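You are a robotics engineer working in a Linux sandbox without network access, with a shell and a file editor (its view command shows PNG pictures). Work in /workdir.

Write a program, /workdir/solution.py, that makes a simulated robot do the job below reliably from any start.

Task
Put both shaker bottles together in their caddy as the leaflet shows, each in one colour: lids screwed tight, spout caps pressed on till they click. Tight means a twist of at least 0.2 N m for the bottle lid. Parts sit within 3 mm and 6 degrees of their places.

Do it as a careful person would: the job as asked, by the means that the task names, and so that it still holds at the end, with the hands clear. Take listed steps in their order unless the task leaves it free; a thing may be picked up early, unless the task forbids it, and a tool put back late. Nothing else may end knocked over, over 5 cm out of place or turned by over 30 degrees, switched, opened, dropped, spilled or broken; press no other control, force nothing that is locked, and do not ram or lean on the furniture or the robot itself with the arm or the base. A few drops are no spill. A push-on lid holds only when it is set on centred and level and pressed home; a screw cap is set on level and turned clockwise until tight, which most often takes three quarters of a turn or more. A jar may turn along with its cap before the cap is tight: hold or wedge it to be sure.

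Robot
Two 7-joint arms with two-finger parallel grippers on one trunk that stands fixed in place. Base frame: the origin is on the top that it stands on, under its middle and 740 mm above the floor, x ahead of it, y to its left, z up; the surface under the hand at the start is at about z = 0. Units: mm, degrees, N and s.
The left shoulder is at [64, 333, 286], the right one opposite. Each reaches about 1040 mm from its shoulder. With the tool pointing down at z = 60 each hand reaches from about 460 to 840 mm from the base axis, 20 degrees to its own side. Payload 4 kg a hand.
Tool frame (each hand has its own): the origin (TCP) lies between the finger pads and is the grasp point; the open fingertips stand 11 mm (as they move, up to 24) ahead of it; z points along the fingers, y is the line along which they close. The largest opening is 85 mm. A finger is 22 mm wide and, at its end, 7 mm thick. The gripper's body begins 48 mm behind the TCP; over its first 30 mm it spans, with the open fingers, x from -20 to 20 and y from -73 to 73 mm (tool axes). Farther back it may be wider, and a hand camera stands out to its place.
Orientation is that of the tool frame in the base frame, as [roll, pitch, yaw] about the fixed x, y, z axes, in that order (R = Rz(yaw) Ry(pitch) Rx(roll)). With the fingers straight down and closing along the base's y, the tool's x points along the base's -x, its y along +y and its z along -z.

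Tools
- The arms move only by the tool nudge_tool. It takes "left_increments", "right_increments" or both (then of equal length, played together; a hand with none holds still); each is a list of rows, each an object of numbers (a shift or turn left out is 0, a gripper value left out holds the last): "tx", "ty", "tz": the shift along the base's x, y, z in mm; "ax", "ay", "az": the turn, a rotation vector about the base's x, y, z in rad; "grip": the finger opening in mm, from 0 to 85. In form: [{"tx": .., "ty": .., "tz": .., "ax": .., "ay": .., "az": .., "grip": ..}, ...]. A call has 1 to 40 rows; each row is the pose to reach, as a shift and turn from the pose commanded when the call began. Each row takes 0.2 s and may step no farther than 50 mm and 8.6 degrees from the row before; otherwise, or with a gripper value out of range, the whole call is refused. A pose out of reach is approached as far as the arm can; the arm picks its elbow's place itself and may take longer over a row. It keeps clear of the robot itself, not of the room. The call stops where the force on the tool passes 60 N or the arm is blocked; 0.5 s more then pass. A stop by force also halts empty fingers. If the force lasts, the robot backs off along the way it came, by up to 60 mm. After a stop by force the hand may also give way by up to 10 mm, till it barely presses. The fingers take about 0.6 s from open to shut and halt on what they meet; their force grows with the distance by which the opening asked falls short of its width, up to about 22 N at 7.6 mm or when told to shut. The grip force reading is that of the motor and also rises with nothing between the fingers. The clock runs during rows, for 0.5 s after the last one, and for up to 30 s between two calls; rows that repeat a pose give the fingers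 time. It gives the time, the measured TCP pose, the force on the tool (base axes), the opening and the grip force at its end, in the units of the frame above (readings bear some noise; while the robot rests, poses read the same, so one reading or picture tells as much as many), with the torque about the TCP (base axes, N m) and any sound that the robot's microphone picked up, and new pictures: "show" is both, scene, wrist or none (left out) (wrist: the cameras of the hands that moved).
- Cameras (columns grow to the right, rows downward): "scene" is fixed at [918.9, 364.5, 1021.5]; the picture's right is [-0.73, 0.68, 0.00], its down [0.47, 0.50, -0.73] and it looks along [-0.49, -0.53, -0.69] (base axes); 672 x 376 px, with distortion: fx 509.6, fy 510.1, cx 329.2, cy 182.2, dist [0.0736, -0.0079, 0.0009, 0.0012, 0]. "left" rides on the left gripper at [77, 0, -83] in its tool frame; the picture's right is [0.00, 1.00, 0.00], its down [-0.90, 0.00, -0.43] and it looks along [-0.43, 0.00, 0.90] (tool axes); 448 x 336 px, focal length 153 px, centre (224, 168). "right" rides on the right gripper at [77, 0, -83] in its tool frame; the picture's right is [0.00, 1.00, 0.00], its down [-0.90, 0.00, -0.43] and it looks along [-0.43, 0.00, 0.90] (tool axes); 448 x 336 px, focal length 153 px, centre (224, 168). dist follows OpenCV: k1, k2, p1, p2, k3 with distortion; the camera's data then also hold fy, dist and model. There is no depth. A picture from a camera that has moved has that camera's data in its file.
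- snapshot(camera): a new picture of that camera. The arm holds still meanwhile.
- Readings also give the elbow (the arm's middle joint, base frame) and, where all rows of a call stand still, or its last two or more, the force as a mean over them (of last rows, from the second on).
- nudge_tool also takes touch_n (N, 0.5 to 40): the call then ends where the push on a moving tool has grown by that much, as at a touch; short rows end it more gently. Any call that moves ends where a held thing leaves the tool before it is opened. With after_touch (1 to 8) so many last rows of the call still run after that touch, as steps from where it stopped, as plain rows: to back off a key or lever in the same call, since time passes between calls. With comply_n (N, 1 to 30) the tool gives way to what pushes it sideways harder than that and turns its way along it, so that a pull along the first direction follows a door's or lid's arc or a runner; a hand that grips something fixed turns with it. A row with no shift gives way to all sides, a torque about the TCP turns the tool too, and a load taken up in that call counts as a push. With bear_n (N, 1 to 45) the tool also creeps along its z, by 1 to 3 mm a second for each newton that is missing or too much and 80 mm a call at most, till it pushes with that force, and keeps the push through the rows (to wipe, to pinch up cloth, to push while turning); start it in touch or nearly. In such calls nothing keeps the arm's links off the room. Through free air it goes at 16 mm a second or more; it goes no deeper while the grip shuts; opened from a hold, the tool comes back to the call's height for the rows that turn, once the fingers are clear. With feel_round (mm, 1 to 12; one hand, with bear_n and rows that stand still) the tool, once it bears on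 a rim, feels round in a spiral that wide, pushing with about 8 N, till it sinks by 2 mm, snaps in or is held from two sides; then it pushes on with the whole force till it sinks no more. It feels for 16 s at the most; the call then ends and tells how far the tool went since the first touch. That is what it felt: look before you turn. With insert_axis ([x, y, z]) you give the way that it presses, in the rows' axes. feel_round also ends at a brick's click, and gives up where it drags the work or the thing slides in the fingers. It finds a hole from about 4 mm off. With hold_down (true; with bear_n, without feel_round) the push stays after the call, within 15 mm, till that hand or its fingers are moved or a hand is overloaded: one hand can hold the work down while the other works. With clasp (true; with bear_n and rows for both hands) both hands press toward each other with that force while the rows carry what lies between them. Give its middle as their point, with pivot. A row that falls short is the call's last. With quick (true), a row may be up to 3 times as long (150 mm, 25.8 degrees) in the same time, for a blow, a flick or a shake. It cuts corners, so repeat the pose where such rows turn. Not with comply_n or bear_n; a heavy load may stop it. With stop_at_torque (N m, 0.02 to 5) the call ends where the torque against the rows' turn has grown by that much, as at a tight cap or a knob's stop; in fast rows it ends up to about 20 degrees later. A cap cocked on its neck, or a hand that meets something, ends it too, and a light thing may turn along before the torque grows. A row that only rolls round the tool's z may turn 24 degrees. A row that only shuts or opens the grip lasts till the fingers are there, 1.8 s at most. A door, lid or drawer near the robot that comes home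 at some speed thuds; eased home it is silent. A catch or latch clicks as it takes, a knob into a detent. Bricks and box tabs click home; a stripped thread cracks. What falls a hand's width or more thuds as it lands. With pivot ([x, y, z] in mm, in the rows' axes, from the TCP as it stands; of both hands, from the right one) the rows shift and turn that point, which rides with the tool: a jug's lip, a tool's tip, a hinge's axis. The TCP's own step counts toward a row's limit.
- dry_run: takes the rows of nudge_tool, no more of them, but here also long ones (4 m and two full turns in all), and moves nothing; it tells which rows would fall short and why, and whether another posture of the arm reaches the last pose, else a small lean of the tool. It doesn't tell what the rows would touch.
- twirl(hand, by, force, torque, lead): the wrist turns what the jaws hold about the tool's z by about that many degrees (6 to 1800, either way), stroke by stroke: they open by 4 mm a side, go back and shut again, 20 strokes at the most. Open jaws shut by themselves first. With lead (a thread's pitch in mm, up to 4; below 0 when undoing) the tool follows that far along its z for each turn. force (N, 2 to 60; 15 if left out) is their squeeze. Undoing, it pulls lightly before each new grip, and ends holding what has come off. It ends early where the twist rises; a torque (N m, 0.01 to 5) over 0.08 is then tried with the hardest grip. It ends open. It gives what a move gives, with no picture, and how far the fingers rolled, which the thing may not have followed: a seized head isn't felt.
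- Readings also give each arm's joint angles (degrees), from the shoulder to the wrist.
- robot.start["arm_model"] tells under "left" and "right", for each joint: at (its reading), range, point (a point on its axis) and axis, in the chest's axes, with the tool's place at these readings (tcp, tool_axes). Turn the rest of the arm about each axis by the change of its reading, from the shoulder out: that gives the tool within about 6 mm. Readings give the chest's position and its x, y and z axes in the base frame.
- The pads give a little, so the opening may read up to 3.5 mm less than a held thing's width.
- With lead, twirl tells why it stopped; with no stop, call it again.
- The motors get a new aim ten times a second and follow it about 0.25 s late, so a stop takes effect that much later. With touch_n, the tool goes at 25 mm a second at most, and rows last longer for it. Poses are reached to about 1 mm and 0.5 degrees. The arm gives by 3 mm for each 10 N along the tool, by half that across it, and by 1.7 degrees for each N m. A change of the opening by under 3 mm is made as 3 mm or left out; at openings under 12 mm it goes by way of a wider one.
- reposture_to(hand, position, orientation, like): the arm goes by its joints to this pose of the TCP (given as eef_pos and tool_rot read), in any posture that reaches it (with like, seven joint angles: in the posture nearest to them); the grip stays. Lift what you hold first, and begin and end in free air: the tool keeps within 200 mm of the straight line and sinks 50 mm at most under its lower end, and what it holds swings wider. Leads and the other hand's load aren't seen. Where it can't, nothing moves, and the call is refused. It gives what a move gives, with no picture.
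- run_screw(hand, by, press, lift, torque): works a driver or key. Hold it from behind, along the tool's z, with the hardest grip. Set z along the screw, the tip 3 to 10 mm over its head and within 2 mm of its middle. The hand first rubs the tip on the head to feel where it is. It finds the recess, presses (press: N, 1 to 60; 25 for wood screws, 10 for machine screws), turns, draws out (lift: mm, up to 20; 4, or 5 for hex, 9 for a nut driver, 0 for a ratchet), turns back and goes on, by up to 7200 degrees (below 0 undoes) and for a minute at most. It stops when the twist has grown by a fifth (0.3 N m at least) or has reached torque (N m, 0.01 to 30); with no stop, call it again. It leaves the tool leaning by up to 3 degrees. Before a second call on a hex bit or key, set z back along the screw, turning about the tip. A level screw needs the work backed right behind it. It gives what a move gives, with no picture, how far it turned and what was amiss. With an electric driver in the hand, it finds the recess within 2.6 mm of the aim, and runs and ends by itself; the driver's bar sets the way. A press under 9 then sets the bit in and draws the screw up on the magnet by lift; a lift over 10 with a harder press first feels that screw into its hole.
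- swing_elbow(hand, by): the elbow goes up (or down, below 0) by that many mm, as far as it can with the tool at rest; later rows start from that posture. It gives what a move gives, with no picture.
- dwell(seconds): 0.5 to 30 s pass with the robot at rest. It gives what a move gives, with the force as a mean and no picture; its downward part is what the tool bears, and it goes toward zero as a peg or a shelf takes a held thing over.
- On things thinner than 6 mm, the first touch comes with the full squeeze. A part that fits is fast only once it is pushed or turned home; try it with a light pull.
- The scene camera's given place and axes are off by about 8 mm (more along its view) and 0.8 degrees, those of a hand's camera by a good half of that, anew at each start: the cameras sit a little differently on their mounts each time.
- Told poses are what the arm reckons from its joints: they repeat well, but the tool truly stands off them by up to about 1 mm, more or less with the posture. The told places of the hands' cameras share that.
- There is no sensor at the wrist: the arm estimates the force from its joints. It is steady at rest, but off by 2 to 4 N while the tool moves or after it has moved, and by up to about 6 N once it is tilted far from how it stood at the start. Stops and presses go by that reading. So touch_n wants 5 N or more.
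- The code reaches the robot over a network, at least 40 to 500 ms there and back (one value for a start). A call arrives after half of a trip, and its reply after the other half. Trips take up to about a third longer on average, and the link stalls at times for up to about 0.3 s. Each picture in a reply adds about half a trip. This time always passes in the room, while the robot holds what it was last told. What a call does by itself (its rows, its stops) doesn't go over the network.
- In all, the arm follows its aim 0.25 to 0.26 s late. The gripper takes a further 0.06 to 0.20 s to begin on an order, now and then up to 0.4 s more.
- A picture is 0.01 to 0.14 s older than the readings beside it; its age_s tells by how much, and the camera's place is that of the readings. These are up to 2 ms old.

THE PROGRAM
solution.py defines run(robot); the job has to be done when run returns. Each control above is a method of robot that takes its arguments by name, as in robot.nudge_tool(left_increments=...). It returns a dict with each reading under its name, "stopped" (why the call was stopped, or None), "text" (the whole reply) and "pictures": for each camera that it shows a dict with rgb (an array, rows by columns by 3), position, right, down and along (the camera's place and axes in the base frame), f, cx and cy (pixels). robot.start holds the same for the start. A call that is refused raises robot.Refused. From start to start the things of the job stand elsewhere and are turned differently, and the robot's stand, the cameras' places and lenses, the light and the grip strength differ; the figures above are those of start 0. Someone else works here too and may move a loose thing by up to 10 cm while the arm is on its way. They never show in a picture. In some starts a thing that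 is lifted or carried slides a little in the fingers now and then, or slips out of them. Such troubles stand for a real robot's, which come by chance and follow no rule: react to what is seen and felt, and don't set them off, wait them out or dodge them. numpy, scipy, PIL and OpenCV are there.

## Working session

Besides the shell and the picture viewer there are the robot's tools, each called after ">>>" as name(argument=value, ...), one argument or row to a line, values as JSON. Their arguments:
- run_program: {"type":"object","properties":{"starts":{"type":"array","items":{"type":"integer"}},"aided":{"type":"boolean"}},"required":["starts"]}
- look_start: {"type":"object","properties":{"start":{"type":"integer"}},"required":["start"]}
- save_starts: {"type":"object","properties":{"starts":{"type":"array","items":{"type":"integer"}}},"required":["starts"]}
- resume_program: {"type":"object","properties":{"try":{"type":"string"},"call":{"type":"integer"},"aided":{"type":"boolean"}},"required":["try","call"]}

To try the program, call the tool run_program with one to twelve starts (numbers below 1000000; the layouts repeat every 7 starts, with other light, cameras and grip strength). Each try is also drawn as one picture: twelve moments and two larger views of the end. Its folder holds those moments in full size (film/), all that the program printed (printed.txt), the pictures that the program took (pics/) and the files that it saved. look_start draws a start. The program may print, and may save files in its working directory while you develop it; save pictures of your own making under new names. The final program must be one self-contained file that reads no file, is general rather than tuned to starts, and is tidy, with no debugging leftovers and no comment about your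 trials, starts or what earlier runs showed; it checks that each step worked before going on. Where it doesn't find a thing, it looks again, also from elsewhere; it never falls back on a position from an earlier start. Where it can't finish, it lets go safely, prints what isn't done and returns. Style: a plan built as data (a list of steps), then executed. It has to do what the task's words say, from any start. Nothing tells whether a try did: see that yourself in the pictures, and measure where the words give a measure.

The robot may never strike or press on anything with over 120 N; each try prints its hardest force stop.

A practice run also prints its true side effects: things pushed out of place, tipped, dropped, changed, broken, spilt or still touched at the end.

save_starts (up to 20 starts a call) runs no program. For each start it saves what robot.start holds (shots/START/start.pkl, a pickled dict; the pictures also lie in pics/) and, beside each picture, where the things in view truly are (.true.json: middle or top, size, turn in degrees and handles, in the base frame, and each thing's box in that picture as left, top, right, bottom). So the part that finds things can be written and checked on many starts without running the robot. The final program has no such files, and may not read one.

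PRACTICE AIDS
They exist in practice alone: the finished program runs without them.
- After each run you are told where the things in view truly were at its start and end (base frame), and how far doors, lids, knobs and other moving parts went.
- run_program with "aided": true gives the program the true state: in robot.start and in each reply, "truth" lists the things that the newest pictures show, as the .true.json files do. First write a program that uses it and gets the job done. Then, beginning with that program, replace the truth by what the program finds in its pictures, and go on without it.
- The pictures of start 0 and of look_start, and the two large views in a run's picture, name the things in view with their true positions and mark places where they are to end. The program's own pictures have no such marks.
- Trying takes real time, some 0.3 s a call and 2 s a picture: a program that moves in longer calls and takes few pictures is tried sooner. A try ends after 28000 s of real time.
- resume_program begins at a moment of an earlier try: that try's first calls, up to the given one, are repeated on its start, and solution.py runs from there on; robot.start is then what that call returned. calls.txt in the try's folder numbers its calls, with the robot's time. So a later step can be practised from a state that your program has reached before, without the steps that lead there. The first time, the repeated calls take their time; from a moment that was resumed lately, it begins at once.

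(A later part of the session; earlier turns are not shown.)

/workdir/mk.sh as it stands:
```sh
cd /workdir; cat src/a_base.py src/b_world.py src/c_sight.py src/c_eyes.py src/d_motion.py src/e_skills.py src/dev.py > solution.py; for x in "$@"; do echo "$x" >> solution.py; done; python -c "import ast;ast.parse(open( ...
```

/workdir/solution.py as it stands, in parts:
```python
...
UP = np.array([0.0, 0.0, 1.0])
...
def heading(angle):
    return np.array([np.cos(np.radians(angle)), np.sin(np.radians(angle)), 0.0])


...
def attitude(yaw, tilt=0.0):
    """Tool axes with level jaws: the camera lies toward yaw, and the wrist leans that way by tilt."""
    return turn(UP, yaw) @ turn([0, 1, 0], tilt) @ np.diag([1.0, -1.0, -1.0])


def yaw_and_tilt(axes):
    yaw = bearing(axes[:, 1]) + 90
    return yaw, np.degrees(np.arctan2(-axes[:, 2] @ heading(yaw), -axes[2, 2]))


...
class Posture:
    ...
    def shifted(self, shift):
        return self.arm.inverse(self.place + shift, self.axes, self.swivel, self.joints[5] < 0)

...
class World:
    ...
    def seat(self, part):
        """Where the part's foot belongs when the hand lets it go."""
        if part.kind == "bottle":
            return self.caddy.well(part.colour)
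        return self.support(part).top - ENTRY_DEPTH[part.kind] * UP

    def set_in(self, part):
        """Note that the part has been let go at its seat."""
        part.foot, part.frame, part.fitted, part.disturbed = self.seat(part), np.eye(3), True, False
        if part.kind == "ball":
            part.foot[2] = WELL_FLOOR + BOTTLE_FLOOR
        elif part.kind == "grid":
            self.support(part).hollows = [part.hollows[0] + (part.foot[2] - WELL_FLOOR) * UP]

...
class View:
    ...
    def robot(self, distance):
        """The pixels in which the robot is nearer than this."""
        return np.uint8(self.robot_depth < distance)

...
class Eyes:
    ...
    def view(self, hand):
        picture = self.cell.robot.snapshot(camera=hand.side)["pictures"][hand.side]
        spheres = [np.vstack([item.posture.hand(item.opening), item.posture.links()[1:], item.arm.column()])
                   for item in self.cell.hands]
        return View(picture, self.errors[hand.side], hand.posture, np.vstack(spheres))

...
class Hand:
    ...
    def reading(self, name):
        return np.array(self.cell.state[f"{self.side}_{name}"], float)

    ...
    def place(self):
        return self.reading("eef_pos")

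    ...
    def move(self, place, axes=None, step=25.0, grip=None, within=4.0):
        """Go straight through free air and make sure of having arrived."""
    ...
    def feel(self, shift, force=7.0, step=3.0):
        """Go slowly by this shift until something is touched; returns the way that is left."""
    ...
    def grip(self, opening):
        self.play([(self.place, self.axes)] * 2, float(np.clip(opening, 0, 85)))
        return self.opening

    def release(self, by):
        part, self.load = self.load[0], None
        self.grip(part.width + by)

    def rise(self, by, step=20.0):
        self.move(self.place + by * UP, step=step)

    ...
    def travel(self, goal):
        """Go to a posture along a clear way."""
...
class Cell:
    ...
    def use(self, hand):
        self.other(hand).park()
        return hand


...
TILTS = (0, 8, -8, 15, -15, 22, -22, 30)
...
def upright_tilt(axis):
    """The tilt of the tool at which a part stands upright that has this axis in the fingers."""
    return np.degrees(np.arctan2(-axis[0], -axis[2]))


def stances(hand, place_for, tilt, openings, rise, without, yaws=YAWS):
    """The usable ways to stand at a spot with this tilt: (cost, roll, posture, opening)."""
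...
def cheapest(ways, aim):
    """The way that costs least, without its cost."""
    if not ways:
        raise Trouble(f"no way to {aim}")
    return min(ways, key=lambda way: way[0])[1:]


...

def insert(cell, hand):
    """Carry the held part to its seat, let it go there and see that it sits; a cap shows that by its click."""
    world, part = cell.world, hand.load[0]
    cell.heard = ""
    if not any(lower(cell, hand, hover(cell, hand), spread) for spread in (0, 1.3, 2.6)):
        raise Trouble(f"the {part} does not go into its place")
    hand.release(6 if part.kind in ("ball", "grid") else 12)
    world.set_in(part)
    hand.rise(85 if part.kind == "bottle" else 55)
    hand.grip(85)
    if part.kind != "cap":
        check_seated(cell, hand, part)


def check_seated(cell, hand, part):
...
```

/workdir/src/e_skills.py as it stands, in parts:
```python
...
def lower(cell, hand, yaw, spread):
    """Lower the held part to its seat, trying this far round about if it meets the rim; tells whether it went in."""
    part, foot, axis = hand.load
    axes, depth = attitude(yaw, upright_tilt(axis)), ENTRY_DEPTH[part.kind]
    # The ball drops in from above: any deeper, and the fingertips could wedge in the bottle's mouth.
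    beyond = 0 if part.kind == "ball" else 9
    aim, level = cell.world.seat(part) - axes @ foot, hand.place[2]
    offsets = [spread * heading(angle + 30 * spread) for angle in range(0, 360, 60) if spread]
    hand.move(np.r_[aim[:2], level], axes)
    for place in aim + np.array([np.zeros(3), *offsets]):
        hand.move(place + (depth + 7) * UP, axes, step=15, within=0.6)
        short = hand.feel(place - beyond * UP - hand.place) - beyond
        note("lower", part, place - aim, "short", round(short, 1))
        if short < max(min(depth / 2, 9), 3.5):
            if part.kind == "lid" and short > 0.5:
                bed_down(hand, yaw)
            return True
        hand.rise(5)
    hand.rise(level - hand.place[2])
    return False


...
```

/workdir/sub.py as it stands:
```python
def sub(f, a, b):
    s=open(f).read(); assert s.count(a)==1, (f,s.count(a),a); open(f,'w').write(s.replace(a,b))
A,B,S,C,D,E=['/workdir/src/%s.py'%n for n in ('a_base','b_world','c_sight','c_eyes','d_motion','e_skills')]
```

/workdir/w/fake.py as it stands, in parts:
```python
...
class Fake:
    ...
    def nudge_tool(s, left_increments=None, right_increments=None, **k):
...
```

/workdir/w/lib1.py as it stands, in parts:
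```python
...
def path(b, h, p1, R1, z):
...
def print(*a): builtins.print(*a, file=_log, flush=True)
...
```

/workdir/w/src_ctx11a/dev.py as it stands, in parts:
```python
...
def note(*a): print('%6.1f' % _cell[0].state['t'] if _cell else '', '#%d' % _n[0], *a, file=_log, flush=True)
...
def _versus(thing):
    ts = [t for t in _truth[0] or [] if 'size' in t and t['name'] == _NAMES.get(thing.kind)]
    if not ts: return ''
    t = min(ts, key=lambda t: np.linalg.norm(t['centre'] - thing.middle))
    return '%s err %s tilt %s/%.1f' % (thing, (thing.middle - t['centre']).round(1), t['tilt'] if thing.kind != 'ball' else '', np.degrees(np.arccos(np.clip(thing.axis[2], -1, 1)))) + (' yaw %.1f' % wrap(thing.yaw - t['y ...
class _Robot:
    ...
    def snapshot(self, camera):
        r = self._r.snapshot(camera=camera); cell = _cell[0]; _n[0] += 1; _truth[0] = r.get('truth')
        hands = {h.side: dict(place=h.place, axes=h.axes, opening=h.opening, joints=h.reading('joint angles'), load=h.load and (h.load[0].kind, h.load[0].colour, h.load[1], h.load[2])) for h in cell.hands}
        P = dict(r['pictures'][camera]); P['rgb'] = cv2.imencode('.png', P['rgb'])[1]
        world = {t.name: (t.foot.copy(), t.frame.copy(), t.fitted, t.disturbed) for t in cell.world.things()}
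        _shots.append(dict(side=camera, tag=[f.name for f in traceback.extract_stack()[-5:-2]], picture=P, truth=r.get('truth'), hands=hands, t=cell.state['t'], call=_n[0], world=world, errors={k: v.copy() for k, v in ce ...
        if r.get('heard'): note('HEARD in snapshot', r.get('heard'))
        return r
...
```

```bash
cd /workdir && for r in 031_start65 031_start70 032_start80 032_start73 032_start87 032_start81 032_start85 030_start60; do echo "=== $r"; awk '/STEP 5 /,/STEP 7 /' runs/$r/log.txt | grep -v "   \. " | grep -v doubt | cut -c1-260 | head -44; done
```

```text
=== 031_start65
 354.1 #175 STEP 5 install yellow grid
 368.2 #183 look yellow grid 0.83 1.0 [-0.  1.  0.]
 368.2 #183 LOOK True yellow grid err [ 0.6  1.3 -0.5] tilt 0/0.0 
 370.7 #185 look yellow grid 0.77 1.0 [-0.1  0.3  0. ]
 370.7 #185 LOOK True yellow grid err [ 0.5  1.7 -0.5] tilt 0/0.0 
 383.9 #192 load yellow grid [(np.float64(0.74), [1.0, -0.4, 0.1], np.float64(-0.0)), (np.float64(0.81), [-0.0, -0.5, 2.8], np.float64(-0.5)), (np.float64(0.83), [-0.3, -0.6, 3.6], np.float64(-0.7))]
 383.9 #192 look yellow bottle 0.73 1.0 [-0.2 -0.3  0. ]
 383.9 #192 LOOK True yellow bottle err [ 0.9 -0.4  0. ] tilt 0/0.0 | HELD yellow grid err [ 0.3  0.9 -0.5] tilt 1/0.4
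 394.0 #198 lower yellow grid [0. 0. 0.] short -0.3
 402.9 #204 look yellow grid 0.8 1.0 [ 1.1 -1.   0. ]
 402.9 #204 LOOK True yellow grid err [-0.1  0.6 -0.5] tilt 0/0.0 
 402.9 #204 STEP 6 install teal grid
 411.5 #209 look teal grid 0.83 1.0 [-0.3  0.3  0. ]
 411.5 #209 LOOK True teal grid err [ 0.5  0.8 -0.5] tilt 0/0.0 
 414.0 #211 look teal grid 0.69 1.0 [ 0.2 -0.5  0. ]
 414.0 #211 LOOK True teal grid err [ 0.7  0.2 -0.5] tilt 0/0.0 
 426.8 #218 load teal grid [(np.float64(0.75), [-0.4, -0.7, 0.3], np.float64(0.0)), (np.float64(0.82), [-0.7, -0.7, 1.5], np.float64(0.7)), (np.float64(0.81), [-0.8, -0.7, 1.5], np.float64(0.5))]
 426.8 #218 look teal bottle 0.67 1.0 [1.3 0.1 0. ]
 426.8 #218 LOOK True teal bottle err [0.6 0.2 0. ] tilt 0/0.0 | HELD teal grid err [-0.9  0.6 -0.2] tilt 0/0.2
 435.7 #223 lower teal grid [0. 0. 0.] short 1.7
 444.1 #229 look teal grid 0.74 1.0 [ 0.6 -1.4  0. ]
 444.1 #229 LOOK True teal grid err [ 0.6  0.2 -0.5] tilt 0/0.0 
 444.1 #229 STEP 7 screw yellow lid
=== 031_start70
 297.5 #154 STEP 5 install yellow grid
 310.8 #162 look yellow grid 0.92 1.0 [-0.4  0.5  0. ]
 310.8 #162 LOOK True yellow grid err [ 0.4  0.2 -0.5] tilt 0/0.0 
 313.1 #164 look yellow grid 0.81 1.0 [-0.4  0.1  0. ]
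 313.1 #164 LOOK True yellow grid err [-0.1  0.3 -0.5] tilt 0/0.0 
 324.6 #171 load yellow grid [(np.float64(0.65), [0.8, 0.1, 0.2], np.float64(-0.0)), (np.float64(0.75), [-0.2, 0.2, 3.7], np.float64(-0.2)), (np.float64(0.79), [-0.5, 0.2, 4.2], np.float64(-0.4))]
 324.6 #171 look yellow bottle 0.86 1.0 [-0.2 -0.   0. ]
 324.6 #171 LOOK True yellow bottle err [-0.6 -0.2  0. ] tilt 0/0.0 | HELD yellow grid err [ 0.1 -0.2  4.3] tilt 0/0.5
 332.0 #175 lower yellow grid [0. 0. 0.] short 5.7
 339.4 #181 look yellow grid 0.78 1.0 [ 0.7 -0.9  0. ]
 339.4 #181 LOOK True yellow grid err [-0.6 -0.2 -0.5] tilt 0/0.0 
 339.4 #181 STEP 6 install teal grid
 346.8 #185 look teal grid 0.93 1.0 [-0.2  1.   0. ]
 346.8 #185 LOOK True teal grid err [ 0.2  0.4 -0.5] tilt 0/0.0 
 349.0 #187 look teal grid 0.85 0.96 [ 0.1 -0.1  0. ]
 349.0 #187 LOOK True teal grid err [ 0.3  0.2 -0.5] tilt 0/0.0 
 362.7 #195 load teal grid [(np.float64(0.59), [1.5, -0.1, 0.8], np.float64(0.1)), (np.float64(0.77), [-1.0, -0.2, 5.8], np.float64(-1.3)), (np.float64(0.8), [-1.2, -0.2, 6.4], np.float64(-1.9))]
 362.7 #195 look teal bottle 0.75 0.91 [0.  0.1 0. ]
 362.7 #195 LOOK True teal bottle err [-0.   0.1  0. ] tilt 0/0.0 | HELD teal grid err [ 0.1  0.6 -1.9] tilt 0/2.2
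 373.0 #201 lower teal grid [0. 0. 0.] short -1.9
 380.4 #207 look teal grid 0.72 1.0 [-0.1 -0.4  0. ]
 380.4 #207 LOOK True teal grid err [-0.   1.1 -0.5] tilt 0/0.0 
 380.4 #207 STEP 7 screw yellow lid
=== 032_start80
 311.4 #150 STEP 5 install yellow grid
 322.8 #155 look yellow grid 0.72 1.0 [-0.2 -0.7  0. ]
 322.8 #155 LOOK True yellow grid err [-0.3  0.1 -0.5] tilt 0/0.0 
 325.6 #157 look yellow grid 0.0 1.0 [0. 0. 0.]
 325.6 #157 found yellow grid 0.64 [268.3   5.7   4. ] [0. 0. 1.]
 325.6 #157 LOOK True yellow grid err [ 0.3 -0.3 -0.5] tilt 0/0.0 
 330.9 #161 look yellow grid 0.72 1.0 [-0.3  0.5  0. ]
 330.9 #161 LOOK True yellow grid err [ 0.   0.2 -0.5] tilt 0/0.0 
 333.6 #163 look yellow grid 0.81 1.0 [-0.1 -0.4  0. ]
 333.6 #163 LOOK True yellow grid err [-0.1 -0.3 -0.5] tilt 0/0.0 
 347.9 #170 load yellow grid [(np.float64(0.82), [0.1, 0.0, 0.2], np.float64(0.0)), (np.float64(0.83), [-0.0, 0.0, 0.7], np.float64(0.5)), (np.float64(0.82), [-0.3, -0.0, 0.7], np.float64(0.3))]
 347.9 #170 look yellow bottle 0.78 1.0 [-0.2 -0.   0. ]
 347.9 #170 LOOK True yellow bottle err [0.1 0.1 0. ] tilt 0/0.0 | HELD yellow grid err [-0.3 -0.  -0.1] tilt 0/0.2
 355.8 #174 lower yellow grid [0. 0. 0.] short 4.3
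 364.6 #180 look yellow grid 0.84 1.0 [2.1 0.2 0. ]
 364.6 #180 LOOK True yellow grid err [ 0.1  0.1 -0.5] tilt 0/0.0 
 364.6 #180 STEP 6 install teal grid
 371.7 #184 look teal grid 0.89 1.0 [-0.2  0.1  0. ]
 371.7 #184 LOOK True teal grid err [ 0.4 -0.4 -0.5] tilt 0/0.0 
 374.5 #186 look teal grid 0.85 1.0 [-0.3 -0.1  0. ]
 374.5 #186 LOOK True teal grid err [ 0.1 -0.5 -0.5] tilt 0/0.0 
 388.1 #193 load teal grid [(np.float64(0.76), [-0.1, -0.2, 0.0], np.float64(0.0)), (np.float64(0.75), [-0.1, -0.2, 0.1], np.float64(0.1)), (np.float64(0.76), [-0.3, -0.1, -0.1], np.float64(-0.0))]
 388.1 #193 look teal bottle 0.85 1.0 [-0.5  0.1  0. ]
 388.1 #193 LOOK True teal bottle err [0.1 0.5 0. ] tilt 0/0.0 | HELD teal grid err [-0.3 -0.   0.1] tilt 0/0.2
 397.4 #198 lower teal grid [0. 0. 0.] short -0.1
 406.5 #204 look teal grid 0.84 1.0 [ 1.9 -0.5  0. ]
 406.5 #204 LOOK True teal grid err [-0.9  0.5 -0.5] tilt 0/0.0 
 406.5 #204 STEP 7 screw yellow lid
=== 032_start73
 272.8 #157 STEP 5 install yellow grid
 282.3 #162 look yellow grid 0.69 1.0 [-0.2 -1.2  0. ]
 282.3 #162 LOOK True yellow grid err [-0.6 -0.9 -0.5] tilt 0/0.0 
 284.3 #164 look yellow grid 0.66 1.0 [-0.1  0.1  0. ]
 284.3 #164 LOOK True yellow grid err [-0.7 -0.7 -0.5] tilt 0/0.0 
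 297.6 #172 load yellow grid [(np.float64(0.83), [-0.6, 0.2, 0.2], np.float64(0.1)), (np.float64(0.83), [-0.2, 0.2, -0.2], np.float64(1.3)), (np.float64(0.8), [-0.5, 0.2, -0.2], np.float64(1.2))]
 297.6 #172 look yellow bottle 0.7 1.0 [-1.4  0.3  0. ]
 297.6 #172 LOOK True yellow bottle err [0.5 0.1 0. ] tilt 0/0.0 | HELD yellow grid err [-1.3 -0.3 -0.1] tilt 0/0.2
 303.0 #176 lower yellow grid [0. 0. 0.] short 12.9
 308.6 #181 load yellow grid [(np.float64(0.7), [-0.4, -0.3, 0.1], np.float64(0.1)), (np.float64(0.77), [0.3, -0.3, -0.3], np.float64(2.4)), (np.float64(0.75), [0.0, -0.3, -0.3], np.float64(2.4))]
 308.6 #181 look yellow bottle 0.7 1.0 [-0. -0.  0.]
 308.6 #181 LOOK True yellow bottle err [0.4 0.1 0. ] tilt 0/0.0 | HELD yellow grid err [-2.3 -0.2 -0.5] tilt 5/0.3
 316.1 #187 lower yellow grid [0. 0. 0.] short 13.1
 322.6 #193 lower yellow grid [1.  0.8 0. ] short 12.9
 329.1 #199 lower yellow grid [-0.2  1.3  0. ] short 12.5
 335.6 #205 lower yellow grid [-1.2  0.5  0. ] short 11.7
 342.1 #210 lower yellow grid [-1.  -0.8  0. ] short 3.6
 348.8 #216 look yellow grid 0.92 1.0 [ 1.6 -0.8  0. ]
 348.8 #216 LOOK True yellow grid err [ 0.4  1.1 -0.5] tilt 0/0.0 
 348.8 #216 STEP 6 install teal grid
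 355.2 #220 look teal grid 0.89 1.0 [-0.4  0.   0. ]
 355.2 #220 LOOK True teal grid err [ 0.1 -0.1 -0.5] tilt 0/0.0 
 357.2 #222 look teal grid 0.82 0.98 [ 0.3 -0.1  0. ]
 357.2 #222 LOOK True teal grid err [ 0.4 -0.1 -0.5] tilt 0/0.0 
 368.9 #229 load teal grid [(np.float64(0.8), [-0.3, 0.5, 0.2], np.float64(0.0)), (np.float64(0.82), [-0.6, 0.5, 0.9], np.float64(-0.2)), (np.float64(0.82), [-0.8, 0.5, 0.8], np.float64(-0.2))]
 368.9 #229 look teal bottle 0.87 1.0 [-0.   0.1  0. ]
 368.9 #229 LOOK True teal bottle err [0.2 0.6 0. ] tilt 0/0.0 | HELD teal grid err [-0.6  0.1  0.1] tilt 0/0.3
 377.5 #235 lower teal grid [0. 0. 0.] short -0.3
 385.0 #241 look teal grid 0.66 1.0 [ 2.6 -0.9  0. ]
 385.0 #241 LOOK True teal grid err [-0.8 -0.4 -0.5] tilt 0/0.0 
 385.0 #241 STEP 7 screw yellow lid
=== 032_start87
 298.2 #151 STEP 5 install yellow grid
 308.7 #156 look yellow grid 0.82 1.0 [-0.1 -1.   0. ]
 308.7 #156 LOOK True yellow grid err [-0.8  0.6 -0.5] tilt 0/0.0 
 311.2 #158 look yellow grid 0.0 1.0 [0. 0. 0.]
 311.2 #158 found yellow grid 0.6 [264.6  -0.1   4. ] [0. 0. 1.]
 311.2 #158 LOOK True yellow grid err [-0.4  0.9 -0.5] tilt 0/0.0 
 316.1 #162 look yellow grid 0.84 1.0 [-0.4 -0.3  0. ]
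 316.1 #162 LOOK True yellow grid err [-0.9  0.6 -0.5] tilt 0/0.0 
 318.6 #164 look yellow grid 0.7 1.0 [-0.1 -0.3  0. ]
 318.6 #164 LOOK True yellow grid err [-1.   0.3 -0.5] tilt 0/0.0 
 334.1 #173 load yellow grid [(np.float64(0.76), [-0.2, 0.4, 0.2], np.float64(0.0)), (np.float64(0.79), [-0.5, 0.4, 1.1], np.float64(0.6)), (np.float64(0.79), [-0.6, 0.5, 1.1], np.float64(0.6))]
 334.1 #173 look yellow bottle 0.66 1.0 [-0.8  0.5  0. ]
 334.1 #173 LOOK True yellow bottle err [1.4 0.3 0. ] tilt 0/0.0 | HELD yellow grid err [-0.2  0.  -0.5] tilt 0/0.4
 343.3 #179 lower yellow grid [0. 0. 0.] short 13.2
 349.7 #184 load yellow grid [(np.float64(0.71), [0.0, -0.2, 0.1], np.float64(0.0)), (np.float64(0.72), [-0.0, -0.2, 0.5], np.float64(1.0)), (np.float64(0.73), [-0.3, -0.3, 0.9], np.float64(1.0))]
 349.7 #184 look yellow bottle 0.66 1.0 [ 0.4 -0.2  0. ]
 349.7 #184 LOOK True yellow bottle err [1.9 0.2 0. ] tilt 0/0.0 | HELD yellow grid err [-0.6  0.4 -0.5] tilt 6/0.3
 357.5 #189 lower yellow grid [0. 0. 0.] short 12.8
 365.2 #195 lower yellow grid [1.  0.8 0. ] short 13.0
 370.8 #199 lower yellow grid [-0.2  1.3  0. ] short 12.3
 376.2 #203 lower yellow grid [-1.2  0.5  0. ] short 12.0
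 384.0 #209 lower yellow grid [-1.  -0.8  0. ] short 11.4
 391.8 #215 lower yellow grid [ 0.2 -1.3  0. ] short 12.0
 398.4 #220 lower yellow grid [ 1.2 -0.5  0. ] short 12.8
 404.6 #225 load yellow grid [(np.float64(0.63), [-0.0, 0.1, 0.0], np.float64(0.0)), (np.float64(0.65), [0.2, 0.1, -0.1], np.float64(1.0)), (np.float64(0.63), [-0.1, 0.1, 0.2], np.float64(1.2))]
 404.6 #225 look yellow bottle 0.65 1.0 [-0.1 -0.1  0. ]
 404.6 #225 LOOK True yellow bottle err [1.8 0.1 0. ] tilt 0/0.0 | HELD yellow grid err [-1.6  0.4 -0.7] tilt 10/0.2
 413.9 #231 lower yellow grid [0. 0. 0.] short 12.2
 421.5 #237 lower yellow grid [0.5 2.5 0. ] short 13.7
 428.8 #242 lower yellow grid [-1.9  1.7  0. ] short 2.2
 436.6 #248 look yellow grid 0.67 1.0 [-1.2  0.4  0. ]
 436.6 #248 LOOK True yellow grid err [ 1.8 -0.9 -0.5] tilt 0/0.0 
 436.6 #248 STEP 6 install teal grid
 444.8 #253 look teal grid 0.92 1.0 [-0.1  0.1  0. ]
 444.8 #253 LOOK True teal grid err [ 0.3 -0.  -0.5] tilt 0/0.0 
 447.2 #255 look teal grid 0.84 0.97 [-0.3 -0.4  0. ]
 447.2 #255 LOOK True teal grid err [-0.1 -0.4 -0.5] tilt 0/0.0 
 461.4 #263 load teal grid [(np.float64(0.73), [0.2, 0.2, 0.3], np.float64(0.0)), (np.float64(0.81), [-0.5, 0.3, 2.1], np.float64(-0.0)), (np.float64(0.81), [-0.8, 0.4, 2.3], np.float64(-0.2))]
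 461.4 #263 look teal bottle 0.84 1.0 [0.  0.8 0. ]
 461.4 #263 LOOK True teal bottle err [ 1.  -0.5  0. ] tilt 0/0.0 | HELD teal grid err [ 0.6  0.5 -1. ] tilt 0/0.4
 471.4 #269 lower teal grid [0. 0. 0.] short -0.5
 480.0 #275 look teal grid 0.78 1.0 [ 2.4 -0.9  0. ]
 480.0 #275 LOOK True teal grid err [ 0.   0.5 -0.5] tilt 0/0.0 
 480.0 #275 STEP 7 screw yellow lid
=== 032_start81
 304.6 #153 STEP 5 install yellow grid
 316.5 #159 look yellow grid 0.84 1.0 [-1.9 -1.7  0. ]
 316.5 #159 LOOK True yellow grid err [-1.  -0.3 -0.5] tilt 0/0.0 
 318.9 #161 look yellow grid 0.63 1.0 [-0.9  0.5  0. ]
 318.9 #161 LOOK True yellow grid err [-1.9  0.1 -0.5] tilt 0/0.0 
 332.7 #168 load yellow grid [(np.float64(0.35), [0.7, -0.1, 0.0], np.float64(-0.0)), (np.float64(0.39), [0.1, -0.2, 1.6], np.float64(-0.3)), (np.float64(0.4), [-0.2, -0.3, 1.9], np.float64(-0.3))]
 332.7 #168 look yellow bottle 0.58 0.92 [-0.7 -1.1  0. ]
 332.7 #168 LOOK True yellow bottle err [ 1.1 -1.3  0. ] tilt 0/0.0 | HELD yellow grid err [-1.2  1.2 -0.1] tilt 0/0.3
 339.9 #172 lower yellow grid [0. 0. 0.] short 13.5
 345.1 #177 load yellow grid [(np.float64(0.34), [0.0, 0.3, 0.0], np.float64(0.0)), (np.float64(0.33), [-0.0, 0.3, 0.1], np.float64(0.0)), (np.float64(0.35), [-0.5, 0.3, 0.9], np.float64(0.1))]
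 345.1 #177 look yellow bottle 0.58 0.94 [ 0.5 -0.3  0. ]
 345.1 #177 LOOK True yellow bottle err [ 1.6 -1.6  0. ] tilt 0/0.0 | HELD yellow grid err [-1.8  0.9 -0.3] tilt 1/0.2
 352.1 #181 lower yellow grid [0. 0. 0.] short 13.3
 360.3 #187 lower yellow grid [1.  0.8 0. ] short 13.2
 366.3 #191 lower yellow grid [-0.2  1.3  0. ] short 12.8
 373.5 #196 lower yellow grid [-1.2  0.5  0. ] short 12.4
 381.8 #202 lower yellow grid [-1.  -0.8  0. ] short 13.0
 387.9 #206 lower yellow grid [ 0.2 -1.3  0. ] short 13.3
 396.2 #212 lower yellow grid [ 1.2 -0.5  0. ] short 12.8
 401.4 #217 load yellow grid [(np.float64(0.24), [0.2, -0.0, 0.0], np.float64(0.0)), (np.float64(0.24), [0.1, -0.0, 0.4], np.float64(0.4)), (np.float64(0.2), [-0.3, -0.1, 0.8], np.float64(0.1))]
 401.4 #217 look yellow bottle 0.53 0.92 [ 0.4 -0.3  0. ]
 401.4 #217 LOOK True yellow bottle err [ 2.  -0.9  0. ] tilt 0/0.0 | HELD yellow grid err [-1.   1.  -0.5] tilt 6/0.2
 410.8 #223 lower yellow grid [0. 0. 0.] short 12.5
 416.6 #227 lower yellow grid [0.5 2.5 0. ] short 13.1
 427.5 #234 lower yellow grid [-1.9  1.7  0. ] short -0.9
 436.4 #241 look yellow grid 0.63 1.0 [0.8 0.9 0. ]
 436.4 #241 LOOK True yellow grid err [ 1.  -0.9 -0.5] tilt 0/0.0 
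 436.4 #241 STEP 6 install teal grid
 456.9 #251 look teal grid 0.9 1.0 [-0.1 -0.2  0. ]
 456.9 #251 LOOK True teal grid err [ 1.   0.5 -0.5] tilt 0/0.0 
 459.5 #253 look teal grid 0.75 1.0 [-0.4 -0.2  0. ]
 459.5 #253 LOOK True teal grid err [ 0.6  0.3 -0.5] tilt 0/0.0 
 472.6 #260 load teal grid [(np.float64(0.72), [-0.6, -0.3, 0.1], np.float64(0.0)), (np.float64(0.74), [-0.6, -0.3, 0.5], np.float64(0.6)), (np.float64(0.74), [-0.8, -0.3, 0.4], np.float64(0.5))]
 472.6 #260 look teal bottle 0.79 1.0 [ 0.3 -0.   0. ]
 472.6 #260 LOOK True teal bottle err [0.5 0.3 0. ] tilt 0/0.0 | HELD teal grid err [0.4 0.1 0.4] tilt 0/0.4
 480.1 #264 lower teal grid [0. 0. 0.] short -0.0
 488.4 #270 look teal grid 0.79 1.0 [ 1.8 -0.2  0. ]
 488.4 #270 LOOK True teal grid err [-0.5 -0.7 -0.5] tilt 0/0.0 
 488.4 #270 STEP 7 screw yellow lid
=== 032_start85
 321.8 #160 STEP 5 install yellow grid
 334.2 #167 look yellow grid 0.75 1.0 [-0.6  0.5  0. ]
 334.2 #167 LOOK True yellow grid err [-1.   0.5 -0.5] tilt 0/0.0 
 336.6 #169 look yellow grid 0.75 1.0 [-0.2  0.4  0. ]
 336.6 #169 LOOK True yellow grid err [-1.2  0.9 -0.5] tilt 0/0.0 
 350.9 #177 load yellow grid [(np.float64(0.37), [0.0, 0.2, 0.0], np.float64(-0.0)), (np.float64(0.39), [0.1, 0.2, -0.1], np.float64(0.0)), (np.float64(0.37), [-0.6, -0.0, 0.9], np.float64(-0.4))]
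 350.9 #177 look yellow bottle 0.6 1.0 [ 1.5 -0.8  0. ]
 350.9 #177 LOOK True yellow bottle err [ 1.4 -0.3  0. ] tilt 0/0.0 | HELD yellow grid err [-1.1  0.6  0.2] tilt 1/0.3
 358.9 #182 lower yellow grid [0. 0. 0.] short 13.9
 364.3 #187 load yellow grid [(np.float64(0.39), [-0.1, -0.2, -0.1], np.float64(-0.0)), (np.float64(0.41), [0.3, -0.1, -1.1], np.float64(0.1)), (np.float64(0.37), [-0.1, -0.1, -0.9], np.float64(0.1))]
 364.3 #187 look yellow bottle 0.6 1.0 [-0.2  0.1  0. ]
 364.3 #187 LOOK True yellow bottle err [ 1.3 -0.2  0. ] tilt 0/0.0 | HELD yellow grid err [-1.1  0.6 -0.6] tilt 1/0.2
 371.2 #191 lower yellow grid [0. 0. 0.] short 13.6
 376.9 #195 lower yellow grid [1.  0.8 0. ] short 14.0
 383.6 #199 lower yellow grid [-0.2  1.3  0. ] short 0.2
 390.6 #205 look yellow grid 0.59 1.0 [-0.9  0.1  0. ]
 390.6 #205 LOOK True yellow grid err [ 0.3 -0.2 -0.5] tilt 0/0.0 
 390.6 #205 STEP 6 install teal grid
 409.9 #214 look teal grid 0.87 1.0 [-0.1  0.4  0. ]
 409.9 #214 LOOK True teal grid err [-0.8 -0.2 -0.5] tilt 0/0.0 
 412.3 #216 look teal grid 0.92 1.0 [0.1 0.1 0. ]
 412.3 #216 LOOK True teal grid err [-0.7 -0.1 -0.5] tilt 0/0.0 
 426.3 #224 load teal grid [(np.float64(0.73), [-0.2, 0.1, -0.0], np.float64(0.0)), (np.float64(0.73), [-0.1, 0.1, -0.3], np.float64(0.2)), (np.float64(0.71), [-0.3, 0.1, -0.4], np.float64(0.2))]
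 426.3 #224 look teal bottle 0.81 1.0 [-0.  -0.2  0. ]
 426.3 #224 LOOK True teal bottle err [0.4 0.2 0. ] tilt 0/0.0 | HELD teal grid err [-1.  -0.   0.2] tilt 0/0.2
 436.0 #230 lower teal grid [0. 0. 0.] short 0.2
 444.3 #236 look teal grid 0.69 1.0 [1.8 1.  0. ]
 444.3 #236 LOOK True teal grid err [-0.6  0.2 -0.5] tilt 0/0.0 
 444.3 #236 STEP 7 screw yellow lid
=== 030_start60
 329.8 #163 STEP 5 install yellow grid
 342.1 #169 look yellow grid 0.86 1.0 [-1.8 -0.2  0. ]
 342.1 #169 LOOK True yellow grid err [-0.6  0.1 -0.5] tilt 0/0.0 
 344.8 #171 look yellow grid 0.7 1.0 [-1.   0.2  0. ]
 344.8 #171 LOOK True yellow grid err [-1.6  0.3 -0.5] tilt 0/0.0 
 359.0 #178 load yellow grid [(np.float64(0.43), [0.6, -0.1, -0.0], np.float64(0.0)), (np.float64(0.5), [0.3, -0.1, 1.3], np.float64(0.1)), (np.float64(0.48), [0.0, -0.1, 1.6], np.float64(0.0))]
 359.0 #178 look yellow bottle 0.67 0.91 [-0.1 -0.1  0. ]
 359.0 #178 LOOK True yellow bottle err [ 0.3 -0.5  0. ] tilt 0/0.0 | HELD yellow grid err [-1.   0.6 -0.4] tilt 0/0.4
 366.5 #182 lower yellow grid [0. 0. 0.] short 12.9
 373.8 #187 lower yellow grid [1.  0.8 0. ] short 13.3
 380.1 #191 lower yellow grid [-0.2  1.3  0. ] short 12.9
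 389.4 #197 lower yellow grid [-1.2  0.5  0. ] short 0.5
 400.4 #205 look yellow grid 0.8 1.0 [ 1.3 -0.2  0. ]
 400.4 #205 LOOK True yellow grid err [ 0.3  0.5 -0.5] tilt 0/0.0 
 400.4 #205 STEP 6 install teal grid
 421.8 #215 look teal grid 0.86 1.0 [-0.2  0.3  0. ]
 421.8 #215 LOOK True teal grid err [ 0.9  0.1 -0.5] tilt 0/0.0 
 424.4 #217 look teal grid 0.91 1.0 [-0.1 -0.1  0. ]
 424.4 #217 LOOK True teal grid err [ 0.9 -0.  -0.5] tilt 0/0.0 
 437.9 #224 load teal grid [(np.float64(0.76), [-1.0, -0.3, 0.1], np.float64(0.0)), (np.float64(0.75), [-0.9, -0.3, 0.1], np.float64(0.4)), (np.float64(0.74), [-1.1, -0.3, -0.2], np.float64(0.2))]
 437.9 #224 look teal bottle 0.87 1.0 [-0.  -0.5  0. ]
 437.9 #224 LOOK True teal bottle err [0.4 0.7 0. ] tilt 0/0.0 | HELD teal grid err [-0.5  0.2  0.5] tilt 1/0.4
 447.2 #229 lower teal grid [0. 0. 0.] short 0.1
 456.3 #235 look teal grid 0.8 1.0 [ 1.8 -0.7  0. ]
 456.3 #235 LOOK True teal grid err [-0.6  0.7 -0.5] tilt 0/0.0 
 456.3 #235 STEP 7 screw yellow lid
```

```bash
cd /workdir && cat runs/048_start134/printed.txt | cut -c1-600; sed -n 185,232p runs/046_start134/calls.txt | cut -c1-220; cat src/a_base.py | sed -n 1,80p
```

```text
[195.2, -275.7, 187.1] [-179.8, 8.0, -45.1]
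before {'name': 'shaker bottle', 'centre': [217.0, -372.0, 68.0], 'size': [58.0, 58.0, 116.0], 'yaw': 135.0, 'tilt': 0, 'foot_top_z': [10.0, 126.0]}
before {'name': 'shaker bottle', 'centre': [195.0, -275.0, 58.0], 'size': [51.0, 51.0, 96.0], 'yaw': -177.0, 'tilt': 0, 'foot_top_z': [10.0, 106.0]}
before {'name': 'strainer grid', 'centre': [193.0, -274.0, 109.0], 'size': [39.0, 39.0, 25.0], 'yaw': 76.0, 'tilt': 18, 'foot_top_z': [88.0, 129.0]}
[194.9, -274.6, 176.1] [1.0, -0.6, -0.5] None
[195.5, -275.5, 151.1] [1.8, -0.8, 1.1] None
[194.9, -274.8, 152.3] [1.6, -1.3, 0.9] None
[194.8, -275.9, 144.9] [0.9, -0.5, 0.5] stopped in row 6 (left hand): the force on the tool changed by as much as was asked; the commanded pose now lies on the row's line, as far along as the tool got
[194.7, -275.5, 144.8] [1.7, -0.8, 1.4] stopped in row 4 (left hand): the force on the tool changed by as much as was asked; the commanded pose now lies on the row's line, as far along as the tool got
[194.9, -275.7, 174.6] [0.6, 0.0, 0.6] None
[195.6, -275.1, 187.1] [-0.1, -0.3, 0.1] None
after {'name': 'shaker bottle', 'centre': [217.0, -372.0, 68.0], 'size': [58.0, 58.0, 116.0], 'yaw': 135.0, 'tilt': 0, 'foot_top_z': [10.0, 126.0]}
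after {'name': 'shaker bottle', 'centre': [195.0, -275.0, 58.0], 'size': [51.0, 51.0, 96.0], 'yaw': -177.0, 'tilt': 0, 'foot_top_z': [10.0, 106.0]}
after {'name': 'strainer grid', 'centre': [193.0, -274.0, 108.0], 'size': [39.0, 39.0, 25.0], 'yaw': 76.0, 'tilt': 19, 'foot_top_z': [88.0, 129.0]}
185 336.2 s reposture_to
186 337.3 s nudge_tool
187 337.5 s snapshot
188 339.6 s nudge_tool
189 339.8 s snapshot
190 341.1 s nudge_tool
191 343.2 s nudge_tool
192 344.7 s nudge_tool
193 346.3 s nudge_tool
194 351.3 s nudge_tool
195 352.4 s nudge_tool
196 352.6 s snapshot
197 353.9 s nudge_tool
198 355.6 s nudge_tool
199 357.5 s nudge_tool
200 359.0 s nudge_tool
201 360.1 s nudge_tool
202 361.8 s nudge_tool
203 363.0 s nudge_tool
204 364.3 s nudge_tool
205 364.5 s snapshot
206 365.8 s nudge_tool
207 367.5 s nudge_tool
208 369.5 s nudge_tool
209 371.0 s nudge_tool
210 372.1 s nudge_tool
211 373.3 s nudge_tool
212 374.4 s nudge_tool
213 376.4 s nudge_tool
214 378.0 s nudge_tool
215 379.1 s nudge_tool
216 380.2 s nudge_tool
217 382.4 s nudge_tool
218 383.9 s nudge_tool
219 385.4 s nudge_tool
220 386.5 s nudge_tool
221 387.7 s nudge_tool
222 390.1 s nudge_tool
223 391.6 s nudge_tool
224 393.0 s nudge_tool
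225 394.5 s nudge_tool
226 396.4 s nudge_tool
227 397.3 s nudge_tool
228 398.5 s nudge_tool
229 398.7 s snapshot
230 401.6 s reposture_to
231 404.2 s reposture_to
232 405.3 s nudge_tool
"""Put two shaker bottles together in their caddy. Lengths in mm, angles in degrees."""
from contextlib import suppress
from copy import copy
from dataclasses import dataclass, replace
from functools import lru_cache, partial
from itertools import chain, product

import cv2
import numpy as np
from scipy.spatial import ConvexHull
from scipy.spatial.distance import cdist
from scipy.spatial.transform import Rotation

UP = np.array([0.0, 0.0, 1.0])
SIDES = ("left", "right")


class Trouble(Exception):
    """A step did not work out; it may be tried again."""


# ---------------------------------------------------------------- geometry

def wrap(angle):
    return (angle + 180) % 360 - 180


def unit(vector):
    return vector / max(np.linalg.norm(vector), 1e-9)


def heading(angle):
    return np.array([np.cos(np.radians(angle)), np.sin(np.radians(angle)), 0.0])


def bearing(vector):
    return np.degrees(np.arctan2(vector[1], vector[0]))


def turn(axis, angle):
    return cv2.Rodrigues(np.radians(angle) * np.asarray(axis, float))[0]


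def rotvec(matrix):
    return Rotation.from_matrix(matrix).as_rotvec()


def frame_of(axis):
    """Axes whose third one is the given direction."""
    first = unit(np.cross([0, 1, 0] if abs(axis[1]) < 0.9 else [1, 0, 0], axis))
    return np.c_[first, np.cross(axis, first), axis]


def attitude(yaw, tilt=0.0):
    """Tool axes with level jaws: the camera lies toward yaw, and the wrist leans that way by tilt."""
    return turn(UP, yaw) @ turn([0, 1, 0], tilt) @ np.diag([1.0, -1.0, -1.0])


def yaw_and_tilt(axes):
    yaw = bearing(axes[:, 1]) + 90
    return yaw, np.degrees(np.arctan2(-axes[:, 2] @ heading(yaw), -axes[2, 2]))


def reach_of_tips(opening):
    """How far the fingertips stand ahead of the TCP."""
    return 24 - 13 * (opening / 85) ** 2.4


@lru_cache(maxsize=None)
def hand_spheres(opening):
    """The hand as rows of (x, y, z, radius) in tool axes."""
    tip, half = reach_of_tips(opening), opening / 2
    finger = [(x, half + 4, tip - back, 4) for x in (-7, 0, 7) for back in (4, 13, 22, 31)]
    for x in (-9, 9):
        finger += [(x, half + 10, tip - 44, 10), (x, half + 22, tip - 48, 10),
                   (x, half / 2 + 40, tip / 2 - 61, 11), (x, 57, -75, 12), (x, half / 2 + 9, tip / 2 - 58, 10)]
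    finger += [(0, 22, -68, 20), (-42, 12, -94, 17), (-42, 12, -106, 17), (52, 30, -154, 22)]
    middle = [(0, 0, -68, 20), (83, 0, -95, 22), (55, 0, -105, 15), (52, 0, -154, 22), (0, 0, -270, 48)]
    middle += [(0, 0, z, 42) for z in range(-120, -250, -30)]
    return np.array(finger + [(x, -y, z, r) for x, y, z, r in finger] + middle, float)
```

```bash
cd /workdir && cat > w/pinch.py <<'EOF'
import numpy as np
from scipy.spatial.transform import Rotation
def run(robot):
    st = [robot.start]; side = 'left'
    def show(tag):
        r = robot.snapshot(camera=side)
        for t in r['truth']:
            if t['name'] in ('strainer grid',) and 'size' in t and t['centre'][2] > 40: print(tag, t)
    def go(p, grip, step=20, rot=None, **k):
        here = np.array(st[0][side + '_eef_pos']); d = np.array(p) - here
        R0 = Rotation.from_euler('xyz', st[0][side + '_tool_rot'], degrees=True)
        w = (Rotation.from_euler('xyz', rot, degrees=True) * R0.inv()).as_rotvec() if rot is not None else np.zeros(3)
        n = int(max(np.linalg.norm(d) / step, np.degrees(np.linalg.norm(w)) / 7)) + 1
        rows = [dict(zip(('tx', 'ty', 'tz', 'ax', 'ay', 'az'), (np.r_[d, w] * min(i / n, 1)).tolist()), grip=grip) for i in range(1, n + 3)]
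        st[0] = robot.nudge_tool(**{side + '_increments': rows}, **k)
        print(st[0][side + '_eef_pos'], st[0][side + '_tool_rot'], st[0][side + '_contact_force'], st[0][side + '_gripper_width'], st[0]['stopped'])
    print(st[0][side + '_eef_pos'], st[0][side + '_tool_rot'], st[0]['left_joint angles'])
    show('before')
    R = [180, 0, 45]
    go([195, -275, 175], 40, rot=R); go([195, -275, 150], 40, rot=R)
    go([195, -275, 133], 40, 3, rot=R, touch_n=7)
    go([195, -275, 133], 0, rot=R)
    show('pinched')
    go([195, -275, 133], 30, rot=R)
    show('opened')
    go([195, -275, 175], 85)
    show('after')
EOF
cp w/pinch.py solution.py
```

```text
(no output)
```

>>> resume_program(
  try="046_start134",
  call=228,
  aided=true,
)

```text
start 134: the program ran to its end; ended at 412 s after 10 calls; force stops 0; side effects: none; picture: runs/049_start134/film.png
truly, at the start (base frame, mm): bottle caddy middle [206.0, -323.0, 17.0], turned 103.0 degrees; shaker bottle middle [180.0, -595.0, 62.0], turned 90.0 degrees; mixing ball middle [290.0, -595.0, 18.0], turned 90.0 degrees; strainer grid middle [219.0, -52.0, 17.0], turned 91.0 degrees; shaker bottle middle [180.0, -685.0, 52.0], turned 90.0 degrees; mixing ball middle [290.0, -685.0, 18.0], turned 90.0 degrees; strainer grid middle [217.0, 38.0, 17.0], turned 91.0 degrees; bottle lid middle [132.0, 37.0, 22.0], turned 91.0 degrees; spout cap middle [292.0, 40.0, 12.0], turned 91.0 degrees; bottle lid middle [134.0, -53.0, 22.0], turned 91.0 degrees; spout cap middle [294.0, -50.0, 12.0], turned 91.0 degrees; bottle tray middle [230.0, -640.0, 8.0], turned 90.0 degrees; napkin middle [49.0, -957.0, 18.0], its own corners [[84.0, -911.0, 1.0], [134.0, -979.0, 15.0], [20.0, -1058.0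, 1.0], [-68.0, -847.0, 1.0]], 32% lying open; bottle lid tray middle [208.0, -7.0, 8.0], turned 91.0 degrees
truly, at the end (base frame, mm): bottle caddy middle [206.0, -323.0, 17.0], turned 103.0 degrees; shaker bottle middle [216.0, -372.0, 68.0], turned 135.0 degrees; mixing ball middle [200.0, -279.0, 29.0], turned 178.0 degrees; strainer grid middle [219.0, -52.0, 17.0], turned 91.0 degrees; shaker bottle middle [194.0, -274.0, 58.0], turned -176.0 degrees; strainer grid middle [195.0, -275.0, 105.0], turned 78.0 degrees; bottle lid middle [132.0, 37.0, 22.0], turned 91.0 degrees; spout cap middle [292.0, 40.0, 12.0], turned 91.0 degrees; bottle lid middle [134.0, -53.0, 22.0], turned 91.0 degrees; spout cap middle [294.0, -50.0, 12.0], turned 91.0 degrees; bottle lid tray middle [208.0, -7.0, 8.0], turned 91.0 degrees; shaker leaflet middle [-148.0, -345.0, 133.0], turned 77.0 degrees; bottle tray middle [230.0, -640.0, 8.0], turned 90.0 degrees; napkin middle [49.0, -957.0, 18.0], its own corners [[84.0, -911.0, 1.0], [134.0, -979.0, 15.0], [20.0, -1058.0, 1.0], [-68.0, -847.0, 1.0]], 32% lying open
[195.2, -275.7, 187.1] [-179.8, 8.0, -45.1] [74.4, 55.2, -3.0, 40.8, -1.5, 90.9, -31.1]
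before {'name': 'strainer grid', 'centre': [193.0, -274.0, 109.0], 'size': [39.0, 39.0, 25.0], 'yaw': 76.0, 'tilt': 18, 'foot_top_z': [88.0, 129.0]}
[195.3, -275.1, 175.1] [179.9, -0.3, 45.1] [1.2, 0.4, 0.0] 40.0 None
[195.0, -275.1, 150.1] [179.8, 0.3, 45.1] [1.5, 0.3, 0.9] 40.0 None
[195.3, -275.0, 133.5] [-179.7, -0.3, 45.1] [1.9, -1.1, 0.8] 40.0 None
[194.6, -274.9, 132.8] [179.8, 0.2, 44.6] [1.1, -1.4, 0.2] 10.8 None
pinched {'name': 'strainer grid', 'centre': [195.0, -275.0, 108.0], 'size': [39.0, 39.0, 25.0], 'yaw': 78.0, 'tilt': 1, 'foot_top_z': [95.0, 121.0]}
[194.6, -274.6, 132.5] [179.9, 0.2, 45.1] [0.5, -1.2, 0.6] 29.6 None
opened {'name': 'strainer grid', 'centre': [195.0, -275.0, 105.0], 'size': [39.0, 39.0, 25.0], 'yaw': 78.0, 'tilt': 0, 'foot_top_z': [92.0, 117.0]}
[195.5, -275.3, 175.5] [-180.0, 0.0, 45.1] [1.4, -0.6, 0.6] 85.2 None
after {'name': 'strainer grid', 'centre': [195.0, -275.0, 105.0], 'size': [39.0, 39.0, 25.0], 'yaw': 78.0, 'tilt': 0, 'foot_top_z': [92.0, 117.0]}
```

```bash
cd /workdir && cp w/final_046.py solution.py; ls -t runs | head -2; cat runs/$(ls -t runs | head -1)/printed.txt | cut -c1-400
```

```text
049_start134
048_start134
[195.2, -275.7, 187.1] [-179.8, 8.0, -45.1] [74.4, 55.2, -3.0, 40.8, -1.5, 90.9, -31.1]
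before {'name': 'strainer grid', 'centre': [193.0, -274.0, 109.0], 'size': [39.0, 39.0, 25.0], 'yaw': 76.0, 'tilt': 18, 'foot_top_z': [88.0, 129.0]}
[195.3, -275.1, 175.1] [179.9, -0.3, 45.1] [1.2, 0.4, 0.0] 40.0 None
[195.0, -275.1, 150.1] [179.8, 0.3, 45.1] [1.5, 0.3, 0.9] 40.0 None
[195.3, -275.0, 133.5] [-179.7, -0.3, 45.1] [1.9, -1.1, 0.8] 40.0 None
[194.6, -274.9, 132.8] [179.8, 0.2, 44.6] [1.1, -1.4, 0.2] 10.8 None
pinched {'name': 'strainer grid', 'centre': [195.0, -275.0, 108.0], 'size': [39.0, 39.0, 25.0], 'yaw': 78.0, 'tilt': 1, 'foot_top_z': [95.0, 121.0]}
[194.6, -274.6, 132.5] [179.9, 0.2, 45.1] [0.5, -1.2, 0.6] 29.6 None
opened {'name': 'strainer grid', 'centre': [195.0, -275.0, 105.0], 'size': [39.0, 39.0, 25.0], 'yaw': 78.0, 'tilt': 0, 'foot_top_z': [92.0, 117.0]}
[195.5, -275.3, 175.5] [-180.0, 0.0, 45.1] [1.4, -0.6, 0.6] 85.2 None
after {'name': 'strainer grid', 'centre': [195.0, -275.0, 105.0], 'size': [39.0, 39.0, 25.0], 'yaw': 78.0, 'tilt': 0, 'foot_top_z': [92.0, 117.0]}
```

```bash
cd /workdir && cp -r src w/src_046 && cat > w/edit50.py <<'EOF'
import sys; sys.path.insert(0, '/workdir')
from sub import *
sub(E, '''        note("lower", part, place - aim, "short", round(short, 1))
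''', '''        note("lower", part, place - aim, "short", round(short, 1))
        part.disturbed |= short > 1
''')
sub(E, '''def insert(cell, hand):''', '''def straighten(cell, hand, grid):
    """A grid that met the rim may have swung in the fingers and jammed askew: a pinch across its knob levels it."""
    across = yaw_and_tilt(hand.axes)[0] + 90
    place_for, stack = partial(grasp_place, grid, grid.foot + 6 * UP), cell.world.stack(grid.colour)
    ways = [(cost + abs(tilt) + abs(off) + 20 * other.parked, other, posture)
            for other, tilt, off in product(cell.hands, TILTS, (0, -15, 15, -30, 30))
            for cost, _, posture, _ in stances(other, place_for, tilt, (40,), 50, stack, across + off + np.r_[0, 180])]
    hand, posture = cheapest(ways, f"straighten the {grid}")
    cell.use(hand).grip(40)
    hand.travel(posture.shifted(50 * UP))
    hand.move(posture.place + 25 * UP, posture.axes, step=12, within=0.8)
    if hand.feel(-25 * UP) < 2:
        hand.grip(0)
        note("pinch", hand.opening, hand.reading("contact_force"))
        hand.grip(40)
    hand.rise(55)
    return hand


def insert(cell, hand):''')
sub(E, '''    hand.release(6 if part.kind in ("ball", "grid") else 12)
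    world.set_in(part)
    hand.rise(85 if part.kind == "bottle" else 55)
    hand.grip(85)
''', '''    hand.release(6 if part.kind in ("ball", "grid") else 12)
    askew = part.kind == "grid" and part.disturbed
    world.set_in(part)
    hand.rise(85 if part.kind == "bottle" else 55)
    if askew:
        hand = straighten(cell, hand, part)
    hand.grip(85)
''')
EOF
python w/edit50.py && cat > w/jam.txt <<'EOF'
SKIP = ('lid', 'cap')
_lower = lower; _jammed = set()
def lower(cell, hand, yaw, spread):
    part, foot, axis = hand.load
    if part.kind == 'grid' and part.name not in _jammed:
        _jammed.add(part.name)
        rng = np.random.default_rng(int(cell.state['t'] * 10))
        axes = attitude(yaw, upright_tilt(axis)); aim = cell.world.seat(part) - axes @ foot
        side = rng.choice([0, 180]) + rng.uniform(-25, 25); place = aim + 4.5 * heading(yaw + side)
        hand.move(np.r_[place[:2], hand.place[2]], axes); hand.move(place + 21 * UP, axes, step=15, within=0.6)
        depth = rng.uniform(8, 12)
        hand.feel(-(7 + 14 - depth + 3) * UP, force=14)
        hand.rise(12); cell.eyes.view(hand); note('JAM', round(side), round(depth, 1), _versus(part) and [t for t in _truth[0] if t['name'] == 'strainer grid' and t['centre'][2] > 60])
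        spread = 1.3
    return _lower(cell, hand, yaw, spread)
_straighten = straighten
def straighten(cell, hand, grid):
    cell.eyes.view(hand); note('BEFORE', _versus(grid))
    hand = _straighten(cell, hand, grid)
    cell.eyes.view(hand); note('AFTER', _versus(grid))
    return hand
EOF
sh mk.sh "$(cat w/jam.txt)"; tail -25 solution.py | head -5; cat st.sh
```

```text
    except Exception:
        note(traceback.format_exc()); print(traceback.format_exc())
    finally:
        dump()
SKIP = ('lid', 'cap')
# summary of runs: sh st.sh 024
for d in /workdir/runs/$1_*; do echo "== $d: $(tail -1 $d/log.txt)"; grep -h "TROUBLE\|doubt\|crack\|LOOK False\|NOT DONE\|Traceback\|HEARD\|left the tool" $d/log.txt | cut -c1-200; grep " lower " $d/log.txt | grep -v "\[0. 0. 0.\]" | cut -c1-150; sed -n '/STEP 1 /,$p' $d/log.txt | grep " found "; done
```

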